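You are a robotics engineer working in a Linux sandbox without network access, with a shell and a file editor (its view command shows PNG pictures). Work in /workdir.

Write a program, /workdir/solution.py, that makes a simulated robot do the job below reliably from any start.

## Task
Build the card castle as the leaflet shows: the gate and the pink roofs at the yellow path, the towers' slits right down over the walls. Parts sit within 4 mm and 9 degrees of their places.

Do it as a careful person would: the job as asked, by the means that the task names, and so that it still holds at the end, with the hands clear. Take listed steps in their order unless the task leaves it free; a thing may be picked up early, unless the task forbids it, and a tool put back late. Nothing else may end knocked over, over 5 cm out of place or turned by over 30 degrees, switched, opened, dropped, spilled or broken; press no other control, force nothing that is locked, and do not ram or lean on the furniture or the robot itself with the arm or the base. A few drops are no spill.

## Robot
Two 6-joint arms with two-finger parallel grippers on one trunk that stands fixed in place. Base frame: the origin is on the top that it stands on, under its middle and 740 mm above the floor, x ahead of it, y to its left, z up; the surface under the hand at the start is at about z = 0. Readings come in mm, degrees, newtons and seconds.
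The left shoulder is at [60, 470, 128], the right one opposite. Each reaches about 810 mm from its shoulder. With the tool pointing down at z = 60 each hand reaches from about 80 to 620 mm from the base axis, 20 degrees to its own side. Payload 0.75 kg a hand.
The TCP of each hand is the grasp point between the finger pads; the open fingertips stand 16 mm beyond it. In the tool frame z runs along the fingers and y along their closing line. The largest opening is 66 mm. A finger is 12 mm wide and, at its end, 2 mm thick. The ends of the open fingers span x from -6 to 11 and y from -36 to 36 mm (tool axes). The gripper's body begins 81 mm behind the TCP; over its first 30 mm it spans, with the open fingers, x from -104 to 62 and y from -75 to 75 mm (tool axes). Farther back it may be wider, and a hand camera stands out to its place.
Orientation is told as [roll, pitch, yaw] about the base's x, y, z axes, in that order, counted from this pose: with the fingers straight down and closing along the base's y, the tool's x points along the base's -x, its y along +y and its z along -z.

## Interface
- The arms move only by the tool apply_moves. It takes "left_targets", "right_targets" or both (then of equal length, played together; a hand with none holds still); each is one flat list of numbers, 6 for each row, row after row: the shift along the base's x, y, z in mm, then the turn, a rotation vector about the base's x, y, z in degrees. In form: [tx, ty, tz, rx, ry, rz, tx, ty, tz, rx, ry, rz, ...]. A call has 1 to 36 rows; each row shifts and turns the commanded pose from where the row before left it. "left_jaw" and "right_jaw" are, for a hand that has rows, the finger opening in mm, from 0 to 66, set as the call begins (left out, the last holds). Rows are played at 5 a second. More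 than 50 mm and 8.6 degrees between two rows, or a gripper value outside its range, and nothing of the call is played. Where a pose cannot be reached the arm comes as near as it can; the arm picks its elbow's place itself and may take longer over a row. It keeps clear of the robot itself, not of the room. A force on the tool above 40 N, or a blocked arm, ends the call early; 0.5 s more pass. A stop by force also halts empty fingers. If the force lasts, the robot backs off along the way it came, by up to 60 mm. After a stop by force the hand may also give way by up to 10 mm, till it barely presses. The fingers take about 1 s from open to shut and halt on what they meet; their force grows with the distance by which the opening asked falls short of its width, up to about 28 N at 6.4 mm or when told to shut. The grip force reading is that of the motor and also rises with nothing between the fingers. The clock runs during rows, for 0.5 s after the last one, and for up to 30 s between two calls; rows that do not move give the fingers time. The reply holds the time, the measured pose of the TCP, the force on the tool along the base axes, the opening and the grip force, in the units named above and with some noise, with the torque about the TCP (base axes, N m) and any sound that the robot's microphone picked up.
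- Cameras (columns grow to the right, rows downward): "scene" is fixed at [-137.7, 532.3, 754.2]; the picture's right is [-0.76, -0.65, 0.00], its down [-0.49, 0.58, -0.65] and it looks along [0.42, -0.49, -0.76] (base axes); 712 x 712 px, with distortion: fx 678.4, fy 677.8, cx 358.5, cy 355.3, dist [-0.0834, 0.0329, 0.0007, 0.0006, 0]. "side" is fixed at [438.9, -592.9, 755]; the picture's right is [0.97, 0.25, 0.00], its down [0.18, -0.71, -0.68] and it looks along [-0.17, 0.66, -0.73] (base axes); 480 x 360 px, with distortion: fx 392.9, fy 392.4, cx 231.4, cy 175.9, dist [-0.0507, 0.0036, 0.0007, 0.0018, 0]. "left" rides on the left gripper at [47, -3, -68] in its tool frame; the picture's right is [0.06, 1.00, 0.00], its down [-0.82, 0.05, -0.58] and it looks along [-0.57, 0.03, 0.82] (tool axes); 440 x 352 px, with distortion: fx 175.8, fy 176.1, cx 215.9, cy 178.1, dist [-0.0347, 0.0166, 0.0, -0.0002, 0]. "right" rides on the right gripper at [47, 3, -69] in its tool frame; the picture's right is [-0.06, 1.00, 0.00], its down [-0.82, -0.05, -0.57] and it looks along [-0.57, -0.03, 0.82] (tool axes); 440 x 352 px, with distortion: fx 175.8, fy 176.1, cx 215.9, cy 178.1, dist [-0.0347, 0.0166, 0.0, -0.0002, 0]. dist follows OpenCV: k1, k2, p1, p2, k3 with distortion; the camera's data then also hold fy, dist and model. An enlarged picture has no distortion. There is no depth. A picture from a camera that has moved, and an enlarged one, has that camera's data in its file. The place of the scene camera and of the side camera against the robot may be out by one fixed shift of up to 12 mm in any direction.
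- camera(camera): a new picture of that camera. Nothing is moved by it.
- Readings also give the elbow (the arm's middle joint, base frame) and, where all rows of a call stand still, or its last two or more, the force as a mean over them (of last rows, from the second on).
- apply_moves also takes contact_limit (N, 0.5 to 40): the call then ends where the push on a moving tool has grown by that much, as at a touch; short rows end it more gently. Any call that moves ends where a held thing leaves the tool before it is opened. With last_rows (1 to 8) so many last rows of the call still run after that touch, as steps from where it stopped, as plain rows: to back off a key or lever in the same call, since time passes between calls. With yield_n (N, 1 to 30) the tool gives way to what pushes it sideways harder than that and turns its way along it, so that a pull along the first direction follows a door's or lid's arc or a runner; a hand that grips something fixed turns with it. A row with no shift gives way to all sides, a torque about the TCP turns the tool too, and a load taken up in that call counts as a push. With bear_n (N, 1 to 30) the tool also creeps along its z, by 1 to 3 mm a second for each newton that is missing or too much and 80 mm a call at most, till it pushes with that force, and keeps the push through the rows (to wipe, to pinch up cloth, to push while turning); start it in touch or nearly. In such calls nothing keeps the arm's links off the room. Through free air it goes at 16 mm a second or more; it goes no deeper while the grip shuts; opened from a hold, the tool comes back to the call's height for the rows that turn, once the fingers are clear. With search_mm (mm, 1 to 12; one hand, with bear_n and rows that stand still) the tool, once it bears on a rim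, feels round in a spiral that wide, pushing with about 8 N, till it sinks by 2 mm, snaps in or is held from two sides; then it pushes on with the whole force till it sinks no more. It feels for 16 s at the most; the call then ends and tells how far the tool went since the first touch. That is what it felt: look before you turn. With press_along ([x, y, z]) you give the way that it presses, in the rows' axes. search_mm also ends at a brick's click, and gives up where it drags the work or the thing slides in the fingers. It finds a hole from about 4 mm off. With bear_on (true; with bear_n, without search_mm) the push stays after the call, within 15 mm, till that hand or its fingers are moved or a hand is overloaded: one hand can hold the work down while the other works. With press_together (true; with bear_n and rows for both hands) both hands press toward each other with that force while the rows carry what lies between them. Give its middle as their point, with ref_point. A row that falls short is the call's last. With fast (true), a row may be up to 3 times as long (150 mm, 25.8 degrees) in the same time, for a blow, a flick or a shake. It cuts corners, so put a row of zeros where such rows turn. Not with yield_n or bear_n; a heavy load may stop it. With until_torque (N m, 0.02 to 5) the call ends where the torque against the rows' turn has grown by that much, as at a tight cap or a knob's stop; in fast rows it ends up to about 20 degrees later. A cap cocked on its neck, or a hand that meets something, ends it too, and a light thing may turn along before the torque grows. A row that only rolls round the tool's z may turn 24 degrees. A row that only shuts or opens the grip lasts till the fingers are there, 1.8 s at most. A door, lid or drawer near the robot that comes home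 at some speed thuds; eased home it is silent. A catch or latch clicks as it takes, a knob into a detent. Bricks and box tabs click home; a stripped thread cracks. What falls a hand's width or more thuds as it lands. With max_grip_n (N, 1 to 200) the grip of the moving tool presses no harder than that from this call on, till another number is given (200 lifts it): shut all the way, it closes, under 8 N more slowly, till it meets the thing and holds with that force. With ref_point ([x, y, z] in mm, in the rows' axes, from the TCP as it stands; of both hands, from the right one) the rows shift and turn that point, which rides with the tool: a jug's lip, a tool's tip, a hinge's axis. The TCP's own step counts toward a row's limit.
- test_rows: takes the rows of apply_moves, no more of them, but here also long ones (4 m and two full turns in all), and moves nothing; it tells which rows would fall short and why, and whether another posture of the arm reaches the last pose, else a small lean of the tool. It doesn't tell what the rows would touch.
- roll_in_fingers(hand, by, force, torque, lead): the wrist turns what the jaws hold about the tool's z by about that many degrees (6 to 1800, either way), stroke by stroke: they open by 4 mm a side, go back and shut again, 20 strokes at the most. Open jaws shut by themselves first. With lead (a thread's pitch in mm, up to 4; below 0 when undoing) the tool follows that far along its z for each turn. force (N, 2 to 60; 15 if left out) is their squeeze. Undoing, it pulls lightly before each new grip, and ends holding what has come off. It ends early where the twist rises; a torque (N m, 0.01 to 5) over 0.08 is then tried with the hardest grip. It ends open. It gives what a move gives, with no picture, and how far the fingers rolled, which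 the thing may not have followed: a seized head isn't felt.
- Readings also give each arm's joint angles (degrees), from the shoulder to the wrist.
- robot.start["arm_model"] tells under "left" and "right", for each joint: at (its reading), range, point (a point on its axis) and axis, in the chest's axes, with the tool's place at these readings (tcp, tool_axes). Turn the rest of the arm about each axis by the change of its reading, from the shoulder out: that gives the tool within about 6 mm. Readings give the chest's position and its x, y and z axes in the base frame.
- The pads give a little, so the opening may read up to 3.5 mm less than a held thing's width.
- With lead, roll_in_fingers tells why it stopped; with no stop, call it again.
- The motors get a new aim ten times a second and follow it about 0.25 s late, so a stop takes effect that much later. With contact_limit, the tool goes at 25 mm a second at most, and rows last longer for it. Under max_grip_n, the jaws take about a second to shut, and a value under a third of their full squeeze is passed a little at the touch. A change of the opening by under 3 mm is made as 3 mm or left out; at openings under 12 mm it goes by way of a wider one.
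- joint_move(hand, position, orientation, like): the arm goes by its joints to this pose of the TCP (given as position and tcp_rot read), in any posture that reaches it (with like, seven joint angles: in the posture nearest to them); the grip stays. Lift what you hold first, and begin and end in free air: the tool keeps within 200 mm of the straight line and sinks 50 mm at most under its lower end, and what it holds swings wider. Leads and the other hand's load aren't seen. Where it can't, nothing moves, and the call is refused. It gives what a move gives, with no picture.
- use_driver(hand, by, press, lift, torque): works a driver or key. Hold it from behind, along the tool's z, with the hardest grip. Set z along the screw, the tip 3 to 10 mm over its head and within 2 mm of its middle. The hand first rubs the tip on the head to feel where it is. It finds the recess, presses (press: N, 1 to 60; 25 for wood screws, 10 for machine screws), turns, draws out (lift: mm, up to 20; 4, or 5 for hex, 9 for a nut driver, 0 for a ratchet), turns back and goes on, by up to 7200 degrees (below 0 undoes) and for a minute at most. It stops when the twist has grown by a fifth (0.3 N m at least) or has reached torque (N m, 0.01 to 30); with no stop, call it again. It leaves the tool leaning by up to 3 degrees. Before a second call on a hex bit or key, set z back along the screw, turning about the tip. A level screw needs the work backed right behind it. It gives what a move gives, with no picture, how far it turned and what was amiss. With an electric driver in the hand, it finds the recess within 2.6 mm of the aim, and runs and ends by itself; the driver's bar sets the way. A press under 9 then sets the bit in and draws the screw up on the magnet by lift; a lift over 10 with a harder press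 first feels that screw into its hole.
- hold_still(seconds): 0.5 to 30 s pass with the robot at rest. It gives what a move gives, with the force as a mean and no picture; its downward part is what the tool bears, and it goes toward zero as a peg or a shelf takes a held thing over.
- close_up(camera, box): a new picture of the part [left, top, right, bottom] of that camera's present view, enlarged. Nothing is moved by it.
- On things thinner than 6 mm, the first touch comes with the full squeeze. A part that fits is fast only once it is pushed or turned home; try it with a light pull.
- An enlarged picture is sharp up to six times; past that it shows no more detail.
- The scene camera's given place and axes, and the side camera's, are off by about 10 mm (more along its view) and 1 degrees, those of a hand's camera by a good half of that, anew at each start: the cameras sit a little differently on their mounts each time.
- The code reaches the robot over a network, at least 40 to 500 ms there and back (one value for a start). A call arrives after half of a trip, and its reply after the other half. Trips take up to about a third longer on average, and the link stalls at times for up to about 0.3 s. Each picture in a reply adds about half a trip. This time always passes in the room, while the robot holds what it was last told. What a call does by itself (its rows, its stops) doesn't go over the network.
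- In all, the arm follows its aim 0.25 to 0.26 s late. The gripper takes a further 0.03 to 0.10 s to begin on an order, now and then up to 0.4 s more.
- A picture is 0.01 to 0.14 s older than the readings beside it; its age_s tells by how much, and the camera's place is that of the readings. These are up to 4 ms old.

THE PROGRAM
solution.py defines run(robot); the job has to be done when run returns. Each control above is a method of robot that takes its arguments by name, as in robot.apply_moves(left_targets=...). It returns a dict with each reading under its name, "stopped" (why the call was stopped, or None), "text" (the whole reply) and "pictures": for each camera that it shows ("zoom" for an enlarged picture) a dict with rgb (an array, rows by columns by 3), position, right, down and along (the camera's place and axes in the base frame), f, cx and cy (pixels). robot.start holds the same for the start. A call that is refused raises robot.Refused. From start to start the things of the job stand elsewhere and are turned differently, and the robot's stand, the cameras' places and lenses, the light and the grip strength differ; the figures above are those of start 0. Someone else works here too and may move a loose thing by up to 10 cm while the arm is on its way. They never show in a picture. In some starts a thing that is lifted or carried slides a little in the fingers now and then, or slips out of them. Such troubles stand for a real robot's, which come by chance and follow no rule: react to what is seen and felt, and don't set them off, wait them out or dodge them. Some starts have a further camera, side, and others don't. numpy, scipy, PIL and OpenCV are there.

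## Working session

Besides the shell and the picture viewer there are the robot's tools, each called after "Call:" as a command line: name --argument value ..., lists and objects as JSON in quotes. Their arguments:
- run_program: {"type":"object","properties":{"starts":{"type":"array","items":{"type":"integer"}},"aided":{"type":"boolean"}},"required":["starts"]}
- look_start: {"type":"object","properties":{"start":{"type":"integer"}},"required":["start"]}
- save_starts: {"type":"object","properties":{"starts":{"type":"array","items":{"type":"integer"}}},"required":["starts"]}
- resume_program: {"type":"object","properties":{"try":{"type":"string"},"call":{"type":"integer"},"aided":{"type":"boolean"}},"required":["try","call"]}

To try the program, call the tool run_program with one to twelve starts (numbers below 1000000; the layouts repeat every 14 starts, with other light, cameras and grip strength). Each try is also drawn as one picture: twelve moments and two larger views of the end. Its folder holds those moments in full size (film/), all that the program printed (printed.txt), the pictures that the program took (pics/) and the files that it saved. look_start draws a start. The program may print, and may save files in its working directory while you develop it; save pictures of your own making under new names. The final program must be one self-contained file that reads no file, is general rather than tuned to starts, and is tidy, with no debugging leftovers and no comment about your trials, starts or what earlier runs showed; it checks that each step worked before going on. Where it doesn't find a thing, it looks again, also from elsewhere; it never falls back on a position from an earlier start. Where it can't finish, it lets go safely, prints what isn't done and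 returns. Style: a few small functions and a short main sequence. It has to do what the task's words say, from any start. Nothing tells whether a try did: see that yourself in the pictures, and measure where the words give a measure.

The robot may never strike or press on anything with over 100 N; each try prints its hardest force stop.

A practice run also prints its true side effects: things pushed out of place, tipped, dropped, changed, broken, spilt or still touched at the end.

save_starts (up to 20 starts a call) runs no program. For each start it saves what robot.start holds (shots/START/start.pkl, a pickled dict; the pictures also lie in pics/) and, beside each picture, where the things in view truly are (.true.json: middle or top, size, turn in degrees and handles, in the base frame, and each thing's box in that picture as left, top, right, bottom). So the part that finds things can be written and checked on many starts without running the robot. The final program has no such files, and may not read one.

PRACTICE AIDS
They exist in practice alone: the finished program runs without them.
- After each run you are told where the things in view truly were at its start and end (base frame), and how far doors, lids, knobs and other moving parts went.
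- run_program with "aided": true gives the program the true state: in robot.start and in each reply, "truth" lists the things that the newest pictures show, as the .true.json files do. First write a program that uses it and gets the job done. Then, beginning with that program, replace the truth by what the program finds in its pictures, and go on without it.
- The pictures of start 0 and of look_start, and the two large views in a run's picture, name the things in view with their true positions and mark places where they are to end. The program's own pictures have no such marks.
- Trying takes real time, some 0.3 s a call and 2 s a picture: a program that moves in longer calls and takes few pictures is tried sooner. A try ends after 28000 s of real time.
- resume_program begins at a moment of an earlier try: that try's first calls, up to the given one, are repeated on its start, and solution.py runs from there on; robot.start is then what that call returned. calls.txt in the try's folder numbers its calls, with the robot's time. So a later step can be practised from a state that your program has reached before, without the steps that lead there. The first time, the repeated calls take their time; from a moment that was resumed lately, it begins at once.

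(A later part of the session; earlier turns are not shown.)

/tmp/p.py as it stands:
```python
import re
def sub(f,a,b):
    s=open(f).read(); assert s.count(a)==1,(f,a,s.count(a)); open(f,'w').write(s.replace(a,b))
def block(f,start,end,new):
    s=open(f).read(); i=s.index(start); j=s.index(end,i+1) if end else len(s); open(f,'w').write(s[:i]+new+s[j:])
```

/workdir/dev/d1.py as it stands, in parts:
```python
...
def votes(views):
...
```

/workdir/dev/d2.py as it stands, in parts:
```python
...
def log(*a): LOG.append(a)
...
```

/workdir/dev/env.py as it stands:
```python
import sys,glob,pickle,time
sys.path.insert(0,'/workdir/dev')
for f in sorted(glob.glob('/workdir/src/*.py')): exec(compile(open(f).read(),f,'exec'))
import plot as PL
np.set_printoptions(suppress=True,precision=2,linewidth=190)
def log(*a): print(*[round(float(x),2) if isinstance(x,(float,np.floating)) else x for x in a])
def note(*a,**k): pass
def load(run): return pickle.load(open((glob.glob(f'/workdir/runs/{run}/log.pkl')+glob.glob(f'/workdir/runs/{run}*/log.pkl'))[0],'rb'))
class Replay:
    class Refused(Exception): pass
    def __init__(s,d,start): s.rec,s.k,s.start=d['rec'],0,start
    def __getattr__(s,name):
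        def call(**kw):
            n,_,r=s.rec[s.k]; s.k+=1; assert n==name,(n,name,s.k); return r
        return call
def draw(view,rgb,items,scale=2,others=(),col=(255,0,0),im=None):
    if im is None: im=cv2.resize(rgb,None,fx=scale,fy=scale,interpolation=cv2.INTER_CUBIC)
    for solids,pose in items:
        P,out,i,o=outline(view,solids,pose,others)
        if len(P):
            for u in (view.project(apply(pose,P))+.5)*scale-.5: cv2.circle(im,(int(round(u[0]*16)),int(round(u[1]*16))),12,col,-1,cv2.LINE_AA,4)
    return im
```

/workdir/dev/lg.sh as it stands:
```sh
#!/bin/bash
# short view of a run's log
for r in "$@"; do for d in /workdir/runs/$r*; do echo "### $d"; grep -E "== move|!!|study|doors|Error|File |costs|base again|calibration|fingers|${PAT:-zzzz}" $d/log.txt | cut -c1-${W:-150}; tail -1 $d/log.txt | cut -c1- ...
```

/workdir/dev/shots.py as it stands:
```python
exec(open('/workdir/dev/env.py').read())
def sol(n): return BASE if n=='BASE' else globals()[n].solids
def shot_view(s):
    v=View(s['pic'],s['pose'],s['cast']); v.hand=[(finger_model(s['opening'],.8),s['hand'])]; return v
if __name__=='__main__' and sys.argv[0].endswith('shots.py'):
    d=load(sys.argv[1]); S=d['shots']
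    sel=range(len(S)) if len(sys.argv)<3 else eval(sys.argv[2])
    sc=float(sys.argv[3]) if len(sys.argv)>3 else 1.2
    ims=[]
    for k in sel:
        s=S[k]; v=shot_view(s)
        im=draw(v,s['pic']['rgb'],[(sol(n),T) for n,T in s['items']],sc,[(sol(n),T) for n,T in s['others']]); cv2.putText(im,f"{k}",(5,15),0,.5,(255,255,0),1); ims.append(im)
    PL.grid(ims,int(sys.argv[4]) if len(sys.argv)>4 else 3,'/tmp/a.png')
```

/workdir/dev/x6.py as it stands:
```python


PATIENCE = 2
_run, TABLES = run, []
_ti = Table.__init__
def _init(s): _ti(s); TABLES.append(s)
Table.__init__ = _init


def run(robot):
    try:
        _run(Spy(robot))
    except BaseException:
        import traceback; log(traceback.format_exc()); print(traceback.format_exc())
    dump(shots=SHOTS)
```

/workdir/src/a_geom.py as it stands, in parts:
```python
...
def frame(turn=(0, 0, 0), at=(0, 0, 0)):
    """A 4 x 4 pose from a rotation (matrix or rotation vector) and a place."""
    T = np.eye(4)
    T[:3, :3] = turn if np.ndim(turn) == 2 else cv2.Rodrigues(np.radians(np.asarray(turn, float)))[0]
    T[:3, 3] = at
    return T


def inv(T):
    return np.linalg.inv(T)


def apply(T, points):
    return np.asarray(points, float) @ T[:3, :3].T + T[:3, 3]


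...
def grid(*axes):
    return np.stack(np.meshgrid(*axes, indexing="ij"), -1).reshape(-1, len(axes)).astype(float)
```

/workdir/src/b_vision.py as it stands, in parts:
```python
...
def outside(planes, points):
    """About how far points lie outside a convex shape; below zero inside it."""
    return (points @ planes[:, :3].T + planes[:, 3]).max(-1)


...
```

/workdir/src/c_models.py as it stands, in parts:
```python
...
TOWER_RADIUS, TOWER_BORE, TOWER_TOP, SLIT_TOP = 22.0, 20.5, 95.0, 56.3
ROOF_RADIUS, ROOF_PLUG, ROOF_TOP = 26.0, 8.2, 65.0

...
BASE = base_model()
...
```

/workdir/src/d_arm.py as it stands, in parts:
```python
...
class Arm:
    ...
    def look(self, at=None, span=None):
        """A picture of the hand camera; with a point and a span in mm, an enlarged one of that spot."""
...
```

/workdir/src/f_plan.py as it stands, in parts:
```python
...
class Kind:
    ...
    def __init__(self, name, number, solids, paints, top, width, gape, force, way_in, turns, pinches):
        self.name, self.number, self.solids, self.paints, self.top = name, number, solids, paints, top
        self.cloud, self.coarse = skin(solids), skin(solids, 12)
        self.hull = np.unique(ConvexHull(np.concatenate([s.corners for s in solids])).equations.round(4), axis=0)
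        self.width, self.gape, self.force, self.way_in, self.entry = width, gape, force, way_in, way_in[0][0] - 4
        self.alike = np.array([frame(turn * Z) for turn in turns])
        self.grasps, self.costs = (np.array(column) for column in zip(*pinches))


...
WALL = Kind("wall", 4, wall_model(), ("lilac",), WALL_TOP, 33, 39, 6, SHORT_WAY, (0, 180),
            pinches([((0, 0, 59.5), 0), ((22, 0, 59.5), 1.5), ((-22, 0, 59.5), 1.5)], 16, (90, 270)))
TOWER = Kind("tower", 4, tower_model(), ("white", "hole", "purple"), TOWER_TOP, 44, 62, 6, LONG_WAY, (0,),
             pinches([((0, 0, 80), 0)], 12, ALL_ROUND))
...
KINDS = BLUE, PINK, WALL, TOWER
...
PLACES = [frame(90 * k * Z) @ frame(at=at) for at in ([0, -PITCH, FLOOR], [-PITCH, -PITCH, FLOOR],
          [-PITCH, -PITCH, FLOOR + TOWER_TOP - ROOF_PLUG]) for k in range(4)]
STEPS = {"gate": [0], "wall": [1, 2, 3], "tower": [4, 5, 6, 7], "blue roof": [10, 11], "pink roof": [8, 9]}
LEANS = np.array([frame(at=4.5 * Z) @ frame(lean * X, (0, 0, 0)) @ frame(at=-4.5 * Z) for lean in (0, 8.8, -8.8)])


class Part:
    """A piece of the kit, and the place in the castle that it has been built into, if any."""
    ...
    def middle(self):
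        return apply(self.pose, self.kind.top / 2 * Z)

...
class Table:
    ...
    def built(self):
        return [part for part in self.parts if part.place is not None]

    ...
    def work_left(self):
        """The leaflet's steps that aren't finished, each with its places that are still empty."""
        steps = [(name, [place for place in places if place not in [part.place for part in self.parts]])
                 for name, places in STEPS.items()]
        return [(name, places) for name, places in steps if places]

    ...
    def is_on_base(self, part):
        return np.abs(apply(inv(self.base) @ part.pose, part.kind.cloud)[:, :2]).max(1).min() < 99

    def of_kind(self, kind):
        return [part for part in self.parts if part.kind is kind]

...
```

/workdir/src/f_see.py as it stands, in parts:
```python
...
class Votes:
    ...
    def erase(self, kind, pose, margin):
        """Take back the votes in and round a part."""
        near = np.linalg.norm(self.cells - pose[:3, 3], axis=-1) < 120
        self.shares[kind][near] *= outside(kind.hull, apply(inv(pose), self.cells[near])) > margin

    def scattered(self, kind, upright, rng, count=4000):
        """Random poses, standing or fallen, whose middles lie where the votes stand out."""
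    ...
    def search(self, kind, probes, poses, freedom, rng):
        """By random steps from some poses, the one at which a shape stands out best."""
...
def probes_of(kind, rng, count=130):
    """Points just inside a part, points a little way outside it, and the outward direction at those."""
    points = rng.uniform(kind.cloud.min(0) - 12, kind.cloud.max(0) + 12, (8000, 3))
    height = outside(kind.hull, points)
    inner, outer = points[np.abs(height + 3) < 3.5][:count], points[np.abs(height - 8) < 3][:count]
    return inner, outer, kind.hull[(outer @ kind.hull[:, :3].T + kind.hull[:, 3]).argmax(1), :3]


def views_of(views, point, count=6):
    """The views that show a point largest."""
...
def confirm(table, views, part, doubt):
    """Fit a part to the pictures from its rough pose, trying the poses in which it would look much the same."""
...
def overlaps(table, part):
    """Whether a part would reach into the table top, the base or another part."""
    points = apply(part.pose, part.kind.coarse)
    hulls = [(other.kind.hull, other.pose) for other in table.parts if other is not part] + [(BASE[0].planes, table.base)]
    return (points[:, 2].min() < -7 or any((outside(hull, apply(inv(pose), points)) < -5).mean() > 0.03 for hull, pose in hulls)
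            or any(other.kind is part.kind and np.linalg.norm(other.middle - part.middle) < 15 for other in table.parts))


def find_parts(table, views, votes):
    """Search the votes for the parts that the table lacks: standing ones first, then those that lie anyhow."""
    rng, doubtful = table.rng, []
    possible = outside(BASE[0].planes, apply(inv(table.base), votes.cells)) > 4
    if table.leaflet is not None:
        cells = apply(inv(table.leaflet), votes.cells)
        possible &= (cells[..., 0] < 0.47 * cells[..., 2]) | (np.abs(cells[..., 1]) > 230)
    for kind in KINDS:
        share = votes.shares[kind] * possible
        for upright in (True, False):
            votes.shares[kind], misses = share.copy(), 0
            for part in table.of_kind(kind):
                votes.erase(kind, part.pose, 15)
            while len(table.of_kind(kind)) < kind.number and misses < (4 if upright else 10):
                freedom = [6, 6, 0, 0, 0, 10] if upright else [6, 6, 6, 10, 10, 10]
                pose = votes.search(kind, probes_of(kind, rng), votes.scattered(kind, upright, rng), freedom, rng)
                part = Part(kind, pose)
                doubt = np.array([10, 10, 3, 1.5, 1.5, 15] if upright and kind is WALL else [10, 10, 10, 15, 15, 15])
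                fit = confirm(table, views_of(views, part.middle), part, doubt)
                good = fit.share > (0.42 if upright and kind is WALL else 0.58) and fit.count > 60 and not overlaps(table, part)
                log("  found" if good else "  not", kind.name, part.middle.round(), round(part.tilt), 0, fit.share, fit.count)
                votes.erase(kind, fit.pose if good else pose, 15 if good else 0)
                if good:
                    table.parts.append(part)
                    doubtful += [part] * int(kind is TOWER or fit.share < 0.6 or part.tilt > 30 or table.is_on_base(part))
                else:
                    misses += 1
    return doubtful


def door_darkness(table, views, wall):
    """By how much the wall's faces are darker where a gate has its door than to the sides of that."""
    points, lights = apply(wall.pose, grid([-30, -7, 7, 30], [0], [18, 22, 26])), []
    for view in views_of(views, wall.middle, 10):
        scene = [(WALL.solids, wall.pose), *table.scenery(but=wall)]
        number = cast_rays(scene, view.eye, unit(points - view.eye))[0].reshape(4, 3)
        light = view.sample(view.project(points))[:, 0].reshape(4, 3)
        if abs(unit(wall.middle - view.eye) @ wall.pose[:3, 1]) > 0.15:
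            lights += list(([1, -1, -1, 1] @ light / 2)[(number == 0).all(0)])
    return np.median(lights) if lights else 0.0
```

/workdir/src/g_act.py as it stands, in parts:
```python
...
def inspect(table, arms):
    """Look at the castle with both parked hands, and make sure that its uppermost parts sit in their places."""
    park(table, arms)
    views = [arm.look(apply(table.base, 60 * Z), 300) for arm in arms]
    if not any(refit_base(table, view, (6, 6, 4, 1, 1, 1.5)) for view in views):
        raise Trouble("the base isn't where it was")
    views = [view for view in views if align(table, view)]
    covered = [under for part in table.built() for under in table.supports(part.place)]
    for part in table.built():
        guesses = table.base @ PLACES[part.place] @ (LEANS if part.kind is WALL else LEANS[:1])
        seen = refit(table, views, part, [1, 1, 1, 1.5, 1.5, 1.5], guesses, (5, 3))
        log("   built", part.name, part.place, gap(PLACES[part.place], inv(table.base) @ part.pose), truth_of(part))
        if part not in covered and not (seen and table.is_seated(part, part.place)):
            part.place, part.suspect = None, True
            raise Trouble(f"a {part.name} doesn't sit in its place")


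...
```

```bash
cd /workdir; cat > /tmp/q.py <<'E'
exec(open('/tmp/p.py').read())
block('src/f_see.py','def find_parts','def door_darkness','''def guesses_for(table, votes, kind):
    """Rough poses, one by one, at which a missing part may be: standing ones first, then those that lie anyhow."""
    share, rng, tried = votes.shares[kind], table.rng, []
    for name, places in table.work_left()[:1]:
        if table.built() and name == kind.name:
            yield from (table.base @ PLACES[place] @ lean for place in places for lean in kind.leans)
    for upright, tries in ((True, 3 + kind.number), (False, 12)):
        votes.shares[kind] = share.copy()
        for _ in range(tries):
            for part in table.parts:
                if part.kind is WALL is kind and part.place is None and part.tilt < 9 and part not in tried:
                    tried.append(part)
                    yield from (part.pose @ frame(at=side * RACK_PITCH * Y) for side in (-1, 1))
                if part.kind is kind:
                    votes.erase(kind, part.pose, 15)
            freedom = [6, 6, 0, 0, 0, 10] if upright else [6, 6, 6, 10, 10, 10]
            pose = votes.search(kind, probes_of(kind, rng), votes.scattered(kind, upright, rng), freedom, rng)
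            yield pose
            votes.erase(kind, pose, 0)


def find_parts(table, views, votes):
    """Add the parts that the table lacks, as far as the pictures show them; those that need a closer look."""
    possible, doubtful = outside(BASE[0].planes, apply(inv(table.base), votes.cells)) > 4, []
    if table.leaflet is not None:
        cells = apply(inv(table.leaflet), votes.cells)
        possible &= (cells[..., 0] < 0.47 * cells[..., 2]) | (np.abs(cells[..., 1]) > 230)
    for kind in KINDS:
        votes.shares[kind] *= possible
        for pose in guesses_for(table, votes, kind) if len(table.of_kind(kind)) < kind.number else []:
            part = Part(kind, pose)
            if any(np.linalg.norm(other.middle - part.middle) < 15 for other in table.parts):
                continue
            doubt = [10, 10, 3, 1.5, 1.5, 15] if kind is WALL and part.tilt < 10 else [10, 10, 10, 15, 15, 15]
            fit = confirm(table, views_of(views, part.middle), part, np.array(doubt))
            good = fit.share > (0.48 if kind is WALL and part.tilt < 10 else 0.58) and fit.count > 60 and not overlaps(table, part)
            log("  found" if good else "  not", kind.name, part.middle.round(), round(part.tilt), 0, fit.share, fit.count)
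            if good:
                table.parts.append(part)
                if kind is TOWER or fit.share < 0.6 or part.tilt > 30 or table.is_on_base(part):
                    doubtful.append(part)
                if len(table.of_kind(kind)) == kind.number:
                    break
    return doubtful


''')
sub('src/c_models.py','ROOF_RADIUS, ROOF_PLUG','RACK_PITCH = 45.0\nROOF_RADIUS, ROOF_PLUG')
sub('src/f_plan.py','''LEANS = np.array([frame(at=4.5 * Z) @ frame(lean * X, (0, 0, 0)) @ frame(at=-4.5 * Z) for lean in (0, 8.8, -8.8)])
''','')
sub('src/f_plan.py','''        self.grasps, self.costs''','''        leans = (0, 8.8, -8.8) if name == "wall" else (0,)  # a slot leaves a wall that much play
        self.leans = np.array([frame(lean * X, 4.5 * Z) @ frame(at=-4.5 * Z) for lean in leans])
        self.grasps, self.costs''')
sub('src/g_act.py','''(LEANS if part.kind is WALL else LEANS[:1])''','part.kind.leans')
E
python3 /tmp/q.py; OMP_NUM_THREADS=1 python3 dev/d2.py STARTS | cut -c1-330; dev/mk.sh dev/x6.py
```

```text
0 votes 0 [ 1. -2.] w61[5,2] w64[4,1] w72[4,1] w79[3,1] <-1 19/4> t76[2,0] <0 51/7> t79[2,0] <-0 46/19> t85[3,0] NOt55(-89,-74,51) <-1 75/64> t70[2,0] |c0.05/0.58[5] |g0.66/0.64[4] |c0.03/0.72[4] |c0.04/0.78[3] n=12 14s
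1 votes 8 [-4.  2.] w76[1,1] w67[4,1] w74[2,1] w72[2,0] <1 5/0> t79[1,0] <0 3/-4> t83[0,0] NOt19[9,-51] <-0 84/58> t71[2,0] <-1 120/30> t88[2,-1] |c0.04/0.76[1] |c0.05/0.68[5] |g0.72/0.73[2] |c0.05/0.71[2] n=12 16s
2 votes 0 [5. 8.] w60[3,1] w74[1,2] w74[1,1] w66[2,4] <86 18/15> t78[4,0] <-0 68/17> t84[1,1] <0 109/67> t77[2,0] <1 136/29> t97[3,-1] |c0.02/0.61[3] |c0.06/0.72[2] |g0.72/0.75[1] |c0.06/0.67[2] n=12 18s
4 votes 0 [3. 3.] w74[4,1] w72[5,3] w64[6,5] w68[9,8] <-2 21/-5> t72[1,0] <-4 33/4> t74[1,0] <-1 12/1> t75[1,0] <91 54/43> t74[3,0] |c0.04/0.73[5] |c0.06/0.74[5] |g0.73/0.65[6] |c0.06/0.66[9] n=12 11s
5 votes 9 [1. 3.] w79[2,2] w64[1,1] w82[2,2] w64[2,3] <-1 41/9> t82[1,0] <0 33/9> t85[1,1] <-0 45/23> t80[2,-1] <1 104/72> t79[1,-1] |c0.05/0.79[2] |g0.72/0.62[1] |c0.07/0.82[2] |c0.06/0.61[2] n=12 16s
7 votes 7 [11. -1.] w53[5,2] w61[5,1] w56[3,1] w60[3,2] <0 52/15> t79[1,0] <0 47/-5> t80[1,0] <0 50/3> t79[2,0] <177 60/58> t65[2,0] |c0.08/0.54[8] |c0.05/0.60[7] |g0.59/0.59[3] |c0.05/0.60[3] n=12 11s
8 votes 9 [-1. -3.] w68[2,3] w68[2,1] w58[4,1] w70[2,1] <1 42/31> t81[1,1] <1 20/4> t82[2,1] <4 36/16> t76[2,1] <-0 40/11> t74[1,0] |c0.06/0.71[2] |g0.71/0.68[2] |c0.06/0.56[4] |c0.12/0.60[3] n=12 10s
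10 votes 6 [-4. -7.] w78[4,2] w79[2,1] w65[2,1] w70[3,2] <0 24/4> t85[2,1] <1 39/8> t89[3,0] <1 50/12> t80[1,0] <1 145/33> t96[2,0] |c0.06/0.77[4] |c-0.09/0.79[1] |g0.70/0.66[1] |c0.05/0.70[2] n=12 16s
11 votes 0 [-1.  1.] w81[1,1] w67[4,1] w75[1,1] w64[2,0] <-0 37/6> t78[2,0] <-1 47/11> t91[0,0] <90 53/36> t81[1,0] <-5 9/1> t82[0,1] |c0.04/0.82[1] |c0.04/0.68[4] |g0.72/0.75[1] |c0.06/0.65[1] n=12 10s
12 votes 0 [-4. -2.] w69[2,2] w83[3,2] w54[1,2] w57[2,4] <-0 32/20> t81[1,1] <89 87/59> t81[0,0] <-0 40/11> t81[2,0] <3 96/74> t92[1,-1] |c0.05/0.69[3] |c0.04/0.83[3] |g0.71/0.54[1] |c0.05/0.63[2] n=12 11s
13 votes 0 [ -0. -13.] w73[6,2] w70[3,1] w66[1,2] w71[2,5] <-0 16/12> t88[1,0] <-0 28/2> t86[1,0] <-1 27/5> t79[3,1] <180 99/77> t76[2,0] |c0.06/0.72[6] |c0.03/0.71[3] |g0.71/0.65[2] |c0.05/0.67[3] n=12 12s
20 votes 6 [-6.  8.] w80[3,1] w86[4,1] w67[3,2] w68[4,3] <1 68/38> t83[1,0] <1 91/28> t85[2,0] <0 25/3> t88[2,0] <1 36/14> t79[3,0] |c0.04/0.80[3] |c-0.08/0.83[4] |g0.69/0.66[3] |c0.07/0.67[3] n=12 7s
1629 solution.py
```

Call:
run_program --starts '[6,13]' --aided true

```text
start 6: the program ran to its end; ended at 1045 s after 700 calls; force stops 0; side effects: none; picture: runs/019_start6/film.png
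truly, at the start (base frame, mm): castle base middle [166.0, 26.0, 10.0], turned -90.0 degrees; gate wall middle [74.0, 264.0, 38.0], turned -90.0 degrees; slit tower middle [217.0, 312.0, 54.0], turned 156.0 degrees; pink tower roof middle [20.0, -148.0, 39.0], turned -84.0 degrees; castle wall middle [119.0, 264.0, 38.0], turned -90.0 degrees; slit tower middle [209.0, 192.0, 54.0], turned -135.0 degrees; pink tower roof middle [140.0, -248.0, 39.0], turned 82.0 degrees; castle wall middle [164.0, 264.0, 38.0], turned -90.0 degrees; slit tower middle [258.0, -146.0, 54.0], turned 157.0 degrees; blue tower roof middle [16.0, -285.0, 36.0], turned 112.0 degrees; castle wall middle [29.0, 265.0, 38.0], turned -90.0 degrees; slit tower middle [256.0, -259.0, 54.0], turned -142.0 degrees; blue tower roof middle [153.0, -163.0, 39.0], turned 82.0 degrees; tower board middle [147.0, -205.0, 3.0], turned -98.0 degrees; coin chute middle [330.0, -645.0, 46.0], turned 180.0 degrees; wall board middle [144.0, 264.0, 10.0], turned -90.0 degrees
truly, at the end (base frame, mm): castle base middle [166.0, 26.0, 10.0], turned -90.0 degrees; gate wall middle [101.0, 27.0, 44.0], turned -91.0 degrees; slit tower middle [232.0, 90.0, 60.0], turned 179.0 degrees; pink tower roof middle [161.0, -241.0, 39.0], turned -40.0 degrees; castle wall middle [166.0, 91.0, 44.0], turned -1.0 degrees; slit tower middle [102.0, 92.0, 60.0], turned -91.0 degrees; pink tower roof middle [101.0, -39.0, 130.0], turned 82.0 degrees; castle wall middle [231.0, 25.0, 44.0], turned -90.0 degrees; slit tower middle [231.0, -39.0, 60.0], turned 89.0 degrees; blue tower roof middle [232.0, 89.0, 130.0], turned 23.0 degrees; castle wall middle [166.0, -39.0, 44.0], turned 0.0 degrees; slit tower middle [101.0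, -38.0, 60.0], turned 0.0 degrees; blue tower roof middle [230.0, -40.0, 130.0], turned 38.0 degrees; tower board middle [147.0, -205.0, 3.0], turned -98.0 degrees; castle leaflet middle [455.0, 47.0, 133.0], turned -78.0 degrees; wall board middle [144.0, 264.0, 10.0], turned -90.0 degrees
Looking again: the base isn't where it was.
Looking again: a pink roof isn't where it was.
Not done: 1 x pink roof

start 13: the program ran to its end; ended at 490 s after 299 calls; force stops 0; side effects: none; picture: runs/019_start13/film.png
truly, at the start (base frame, mm): castle base middle [184.0, -36.0, 10.0], turned -91.0 degrees; gate wall middle [56.0, 208.0, 38.0], turned -92.0 degrees; slit tower middle [219.0, 276.0, 54.0], turned 19.0 degrees; pink tower roof middle [22.0, -195.0, 39.0], turned -159.0 degrees; castle wall middle [101.0, 206.0, 38.0], turned -92.0 degrees; slit tower middle [360.0, 99.0, 22.0], turned 29.0 degrees; pink tower roof middle [134.0, -275.0, 39.0], turned 173.0 degrees; castle wall middle [146.0, 204.0, 38.0], turned -92.0 degrees; slit tower middle [212.0, -214.0, 54.0], turned -17.0 degrees; blue tower roof middle [3.0, -309.0, 39.0], turned -45.0 degrees; castle wall middle [11.0, 210.0, 38.0], turned -92.0 degrees; slit tower middle [255.0, -325.0, 54.0], turned 166.0 degrees; blue tower roof middle [134.0, -193.0, 39.0], turned -53.0 degrees; coin chute middle [330.0, -695.0, 46.0], turned 180.0 degrees; tower board middle [135.0, -256.0, 3.0], turned -88.0 degrees; castle leaflet middle [509.0, -66.0, 133.0], turned -84.0 degrees
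truly, at the end (base frame, mm): castle base middle [184.0, -36.0, 10.0], turned -91.0 degrees; gate wall middle [120.0, -34.0, 44.0], turned -91.0 degrees; slit tower middle [219.0, 276.0, 54.0], turned 19.0 degrees; pink tower roof middle [22.0, -195.0, 39.0], turned -159.0 degrees; castle wall middle [191.0, 37.0, 42.0], turned 4.0 degrees; slit tower middle [360.0, 99.0, 22.0], turned 29.0 degrees; pink tower roof middle [134.0, -275.0, 39.0], turned 173.0 degrees; castle wall middle [186.0, 25.0, 44.0], turned -1.0 degrees; slit tower middle [212.0, -214.0, 54.0], turned -17.0 degrees; blue tower roof middle [3.0, -309.0, 39.0], turned -45.0 degrees; castle wall middle [183.0, -105.0, 44.0], turned -1.0 degrees; slit tower middle [255.0, -325.0, 54.0], turned 166.0 degrees; blue tower roof middle [134.0, -193.0, 39.0], turned -53.0 degrees; coin chute middle [330.0, -695.0, 46.0], turned 180.0 degrees; tower board middle [135.0, -256.0, 3.0], turned -88.0 degrees; wall board middle [126.0, 205.0, 10.0], turned -92.0 degrees
Looking again: stopped in row 18 (left hand): the held thing left the tool; the commanded pose is now the measured one.
Looking again: not all parts are seen.
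Not done: 1 x wall, 4 x tower, 2 x blue roof, 2 x pink roof
```

```bash
cd /workdir; dev/lg.sh 019 | grep -v costs
```

```text
### /workdir/runs/019_start13
    5 fingers left [ 2.62  1.16 -8.77  0.33  0.13  0.15] 0.97 134
   37 fingers right [ 5.28  5.77 -0.13 -0.39  0.34 -0.17] 0.99 144
   73 calibration 38 33 [ -1.6   0.7  -0.4   1.5  -3.2  -1.4  -0.3   0.   -0.1  -0.1  -0.2  -0.   -0.4   0.3  -0.3  -2.6   2.6  -2.    0.4   0.4   0. 
  102 study tower [ 209. -219.   55.] [ 0.79 -0.82  1.05 -0.21 -0.17 -0.06] 0.87 #0 #1 #2
  109 study tower [ 249. -331.   54.] [-0.35 -0.13  1.49  0.25  0.1  -0.62] 0.91 #3 #4 #5
  117 study tower [228. 272.  53.] [ 1.68  0.43  1.38  0.3  -0.17  0.08] 0.7 #6 #7 #8
  123 study tower [363.  93.  21.] [  0.27   0.74  -1.14 -41.8   79.48  -1.65] 0.76 #9 #10 #11
  123 doors [(0.05173802375793457), (0.0442652702331543), (0.7412109375), (0.054136037826538086)]
  123 == move gate [ 61. 208.  39.] 0 [119. -37.  12.] left 0.25 -25.0 118
  146 == move wall [151. 201.  41.] 3 [188.  26.  14.] left 0.01 -20.0 154
  169 == move wall [ 16. 210.  42.] 1 [ 182. -104.   14.] left 0.36 -35.0 192
  194 == move wall [107. 205.  41.] 2 [250. -42.  13.] left 0.6 -10.0 231
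  205 !! TROUBLE stopped in row 18 (left hand): the held thing left the tool; the commanded pose is now the measured one 246
  240 base again [-0.68 -0.42 -1.66  0.09 -0.09  0.3 ] 0.84
  254 !! TROUBLE not all parts are seen 295
  254 !! TROUBLE not all parts are seen 295
### /workdir/runs/019_start6
    5 fingers left [ 1.74 -4.45  1.14  0.45  0.09 -0.19] 1.0 147
   40 fingers right [ 8.48 -2.63  2.16 -0.07  0.01  0.18] 0.98 142
   74 calibration 38 33 [ 1.  -0.3  0.  -1.6  2.6 -1.3  0.2  0.7 -0.4 -0.  -0.1 -0.   0.1 -0.6  0.3  1.2  0.2  3.6  0.2 -0.2 -0.3 -0.1  0.   0.  -4.8 
   96 study tower [ 254. -145.   55.] [ 0.02  0.54  0.35  0.34 -0.29 -0.21] 0.93 #0 #1 #2
  102 study tower [202. 192.  55.] [ 0.29 -0.71  0.23  0.27  0.01 -0.34] 0.9 #3 #4 #5
  111 study tower [210. 313.  55.] [ 1.28  0.1   0.53  0.17 -0.33  0.76] 0.97 #6 #7 #8
  117 study tower [ 252. -258.   55.] [-0.32 -0.37 -0.1  -0.17 -0.26 -0.7 ] 0.95 #9 #10 #11
  117 doors [(0.04482161998748779), (0.7083783745765686), (-0.0199282169342041), (0.0599675178527832)]
  117 == move gate [ 66. 264.  40.] 0 [96. 26. 12.] left 0.35 -35.0 119
  144 == move wall [112. 265.  42.] 3 [161.  90.  13.] left 0.02 -25.0 160
  168 == move wall [157. 265.  41.] 2 [226.  25.  13.] left 0.34 -10.0 194
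  195 == move wall [ 22. 264.  42.] 1 [161. -40.  14.] left 2.56 -40.0 233
  223 == move tower [ 254. -145.   55.] 6 [226. -40.  14.] right 0.01 -20.0 273
  267 == move tower [210. 313.  55.] 7 [226.  91.  14.] left 0.01 -20.0 329
  312 == move tower [202. 192.  55.] 4 [96. 90. 13.] left 0.13 -30.0 385
  358 == move tower [ 252. -258.   55.] 5 [ 96. -40.  13.] right 0.13 -30.0 439
  402 == move blue roof [ 149. -162.   40.] 10 [225. -39. 100.] right 0.01 -20.0 495
  420 == move blue roof [  13. -286.   38.] 11 [225.  91.  99.] right 3.67 -40.0 533
  440 == move pink roof [ 136. -247.   42.] 9 [ 96. -39. 100.] right 0.13 -30.0 572
  460 == move pink roof [  17. -148.   39.] 8 [95. 91. 99.] right 1.12 -45.0 611
  469 !! TROUBLE the base isn't where it was 627
  503 base again [ 0.68  1.   -1.05  0.18  0.07 -0.25] 0.87
  514 study pink roof [  84. -200.   40.] [-0.5  -1.52  1.78  0.15  0.87 -3.02] 0.75 #439 #440 #441
  514 == move pink roof [  84. -200.   40.] 8 [96. 92. 98.] right 1.09 -45.0 694
  515 !! TROUBLE a pink roof isn't where it was 696
  515 !! TROUBLE a pink roof isn't where it was 696
```

```bash
cd /workdir; ls runs/019_start13/film runs/019_start13/pics | head -20; grep -B6 -m1 TROUBLE runs/019_start6/log.txt | cut -c1-150; grep -A30 -m1 TROUBLE runs/019_start13/log.txt | grep -v known| cut -c1-110; python3 - <<'E'
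exec(open('/workdir/dev/env.py').read())
d=load('019_start13')
for k in range(240,250):
    n,kw,r=d['rec'][k]; print(k,n,r['time'],r.get('left_position'),r.get('left_gripper_width'),r['stopped'],[l for l in r['text'].split('\n') if 'sound' in l or 'hear' in l], len(kw.get('left_targets',[]))//6)
print([t for t in d['rec'][-8][2].get('truth') or [] if 'wall' in t['name']])
P=[r['pictures'][kw['camera']]['rgb'] for n,kw,r in d['rec'][246:] if n=='camera']
PL.grid([P[k][:200] for k in (1,2,3,4,5,6,12,13,14)],3,'/tmp/a.png')
E
```

```text
runs/019_start13/film:
00_0s.png
01_24s.png
02_42s.png
03_73s.png
04_94s.png
05_120s.png
06_178s.png
07_229s.png
08_273s.png
09_340s.png
10_403s.png
11_490s.png

runs/019_start13/pics:
000_left.json
000_left.png
000_right.json
000_right.png
000_scene.json
  462 refit pink roof [-0.91  1.05 -0.78  2.19  0.23 -0.15] 0.91 [117, 114, 120] #433
  463 refit pink roof [ 0.23 -0.08  0.64 -0.9  -0.81 -0.29] 0.75 [106] #434
  465 gripped 50.6 5.5 [-1.11 -0.34  1.63  0.    0.13  0.27]
  467 refit pink roof [ 0.19  1.49 -0.09  0.41 -0.26  0.09] 0.92 [106] #435
  469 refit pink roof [-0.19  0.2  -0.02  0.38  0.37  0.07] 0.98 [112] #436
  469 base [0. 0. 0. 0. 0. 0.] 0.0 0 #437
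  469 !! TROUBLE the base isn't where it was 627
  205 !! TROUBLE stopped in row 18 (left hand): the held thing left the tool; the commanded pose is now the me
  240 base again [-0.68 -0.42 -1.66  0.09 -0.09  0.3 ] 0.84
  244   not wall [256. -43.  44.] 1 0 0.03 11
  244   not wall [257. -40.  43.] 9 0 0.09 25
  244   not wall [241. -40.  44.] 8 0 0.02 5
  245   not wall [187.  17.  43.] 2 0 0.48 140
  245   not wall [209.  14.  41.] 0 0 0.14 48
  246   not wall [189.  44.  37.] 0 0 0.39 126
  246   not wall [  29. -174.   35.] 0 0 0.16 40
  247   not wall [181.  -7.  41.] 0 0 0.07 28
  247   not wall [  12. -214.   42.] 0 0 0.11 29
  248   not wall [  31. -179.   42.] 0 0 0.05 10
  248   not wall [  42. -190.   63.] 78 0 0.09 28
  249   not wall [   8. -211.   47.] 65 0 0.23 46
  249   not wall [ 432. -129.  102.] 48 0 0.21 64
  250   not wall [  -7. -217.   25.] 79 0 0.29 63
  251   not wall [ 431. -142.  100.] 71 0 0.27 69
  251   not wall [  -2. -198.   33.] 114 0 0.14 30
  252   not wall [ 434. -115.   93.] 66 0 0.22 72
  252   not wall [183.  16.  44.] 5 0 0.37 98
  253   not wall [ 105. -486.   66.] 32 0 0.38 20
  253   not wall [424. -10.  99.] 135 0 0.14 33
240 apply_moves 374.6 [105.0, 214.8, 85.6] 38.8 None [] 2
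241 apply_moves 377.2 [104.1, 214.8, 84.7] 32.5 None [] 8
242 apply_moves 379.7 [103.8, 217.3, 100.5] 32.5 None [] 7
243 apply_moves 381.0 [103.6, 219.0, 129.7] 32.5 None [] 4Traceback (most recent call last):
  File "<stdin>", line 4, in <module>
KeyError: 'time'
```

View /tmp/a.png

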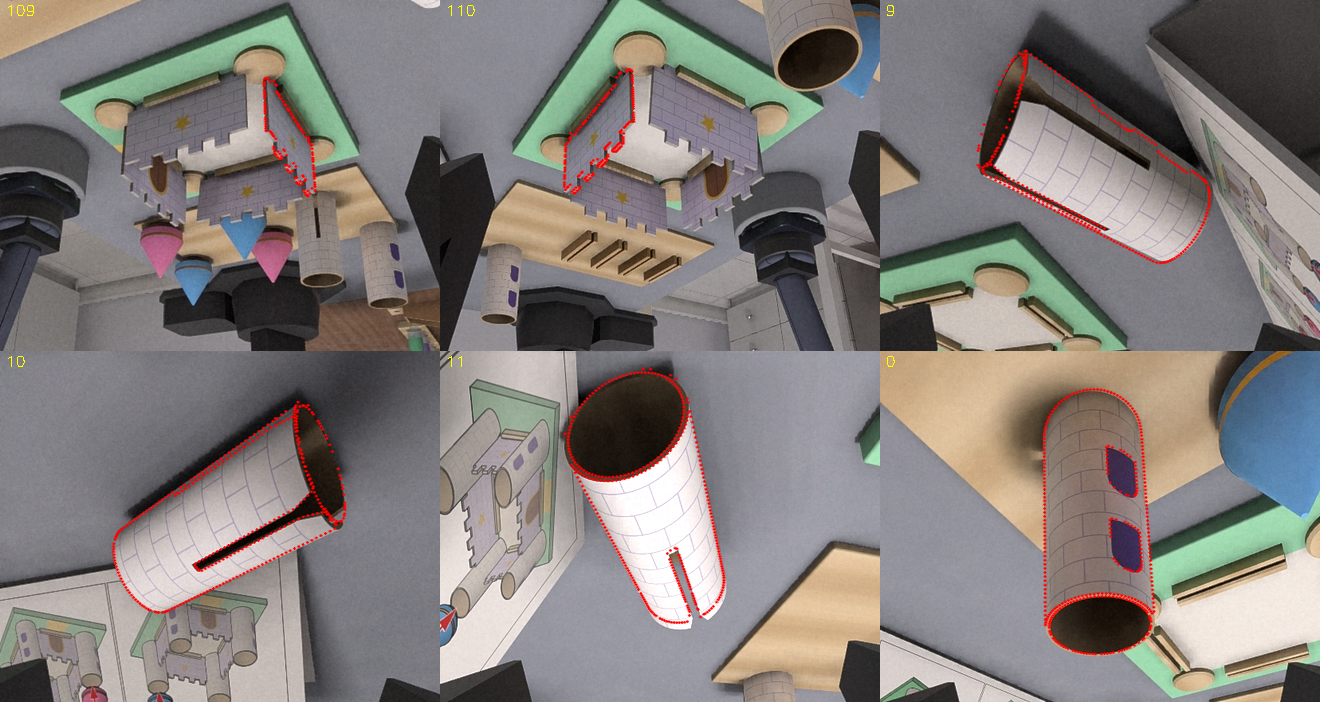

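```bash
cd /workdir; python3 - <<'E'
exec(open('/workdir/dev/env.py').read())
d=load('019_start13')
for k in range(243,249):
    n,kw,r=d['rec'][k]; print(k,n,r.get('time'),r.get('left_position'),r.get('left_gripper_width'),r.get('stopped'), len(kw.get('left_targets',[]))//6)
print(d['rec'][245][2]['text'])
print({(t['name'],tuple(t['centre']),t['yaw'],t['tilt']) for n,kw,r in d['rec'][250:] for t in r.get('truth') or [] if 'wall' in t['name']})
P=[r['pictures'][kw['camera']]['rgb'] for n,kw,r in d['rec'][246:] if n=='camera']
PL.grid([P[k][:200] for k in (1,2,3,4,5,6,12,13,14)],3,'/tmp/a.png')
E
python3 dev/shots.py 019_start6 "[436,437]" 1; cp /tmp/a.png /tmp/b.png;  python3 - <<'E'
exec(open('/workdir/dev/env.py').read())
d=load('019_start13')
P=[r['pictures'][kw['camera']]['rgb'] for n,kw,r in d['rec'][246:] if n=='camera']
b=cv2.imread('/tmp/b.png')[...,::-1]
PL.grid([P[k][:230] for k in (1,2,3,4,6,13)]+[b[:230,:440],b[:230,440:880],cv2.resize(cv2.imread('/workdir/runs/019_start13/film/11_490s.png')[...,::-1],(230,230))],3,'/tmp/a.png')
E
```

```text
243 apply_moves 381.0 [103.6, 219.0, 129.7] 32.5 None 4
244 close_up None None None None 0
245 apply_moves 386.5 [206.1, 38.3, 193.3] 4.2 stopped in row 18 (left hand): the held thing left the tool; the commanded pose is now the measured one 32
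246 apply_moves 387.9 [206.3, 37.5, 193.2] 11.9 None 3
247 apply_moves 388.8 [205.9, 38.0, 204.9] 11.9 None 2
248 apply_moves 390.0 [205.9, 37.9, 205.1] 11.9 None 0
time: 386.5
left_position: [206.1, 38.3, 193.3]
left_tcp_rot: [1.2, 1.9, -70.7]
left_force: [-0.3, 2.8, -2.7]
left_moment: [-0.09, -0.1, -0.01]
left_gripper_width: 4.2
left_grip_force: 0.0
left_joint angles: [71.8, 20.9, 0.0, 68.0, -1.2, 93.1, 1.0]
left_elbow: [111.0, 315.1, 386.9]
right_position: [351.6, -269.1, 277.8]
right_tcp_rot: [-3.3, -31.4, 123.7]
right_force: [-0.1, 0.5, 0.0]
right_moment: [0.02, 0.01, 0.02]
right_gripper_width: 66.1
right_grip_force: 0.0
right_joint angles: [17.7, -0.5, 0.0, 86.7, 31.4, 98.3, -101.8]
right_elbow: [114.2, -453.0, 428.0]
left joints allow a turn about the tool's z of: [170.0, -170.0]
chest position: [0.0, 0.0, 128.1]
chest axes: [[1.0, 0.0, 0.0], [0.0, 1.0, 0.0], [0.0, 0.0, 1.0]]
stopped in row 18 (left hand): the held thing left the tool; the commanded pose is now the measured one
{('castle wall', (186.0, 25.0, 44.0), -1.0, 9), ('wall board', (126.0, 205.0, 10.0), -92.0, 0), ('gate wall', (120.0, -34.0, 44.0), -91.0, 0), ('castle wall', (191.0, 37.0, 42.0), 4.0, 20), ('castle wall', (183.0, -105.0, 44.0), -1.0, 9)}
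```

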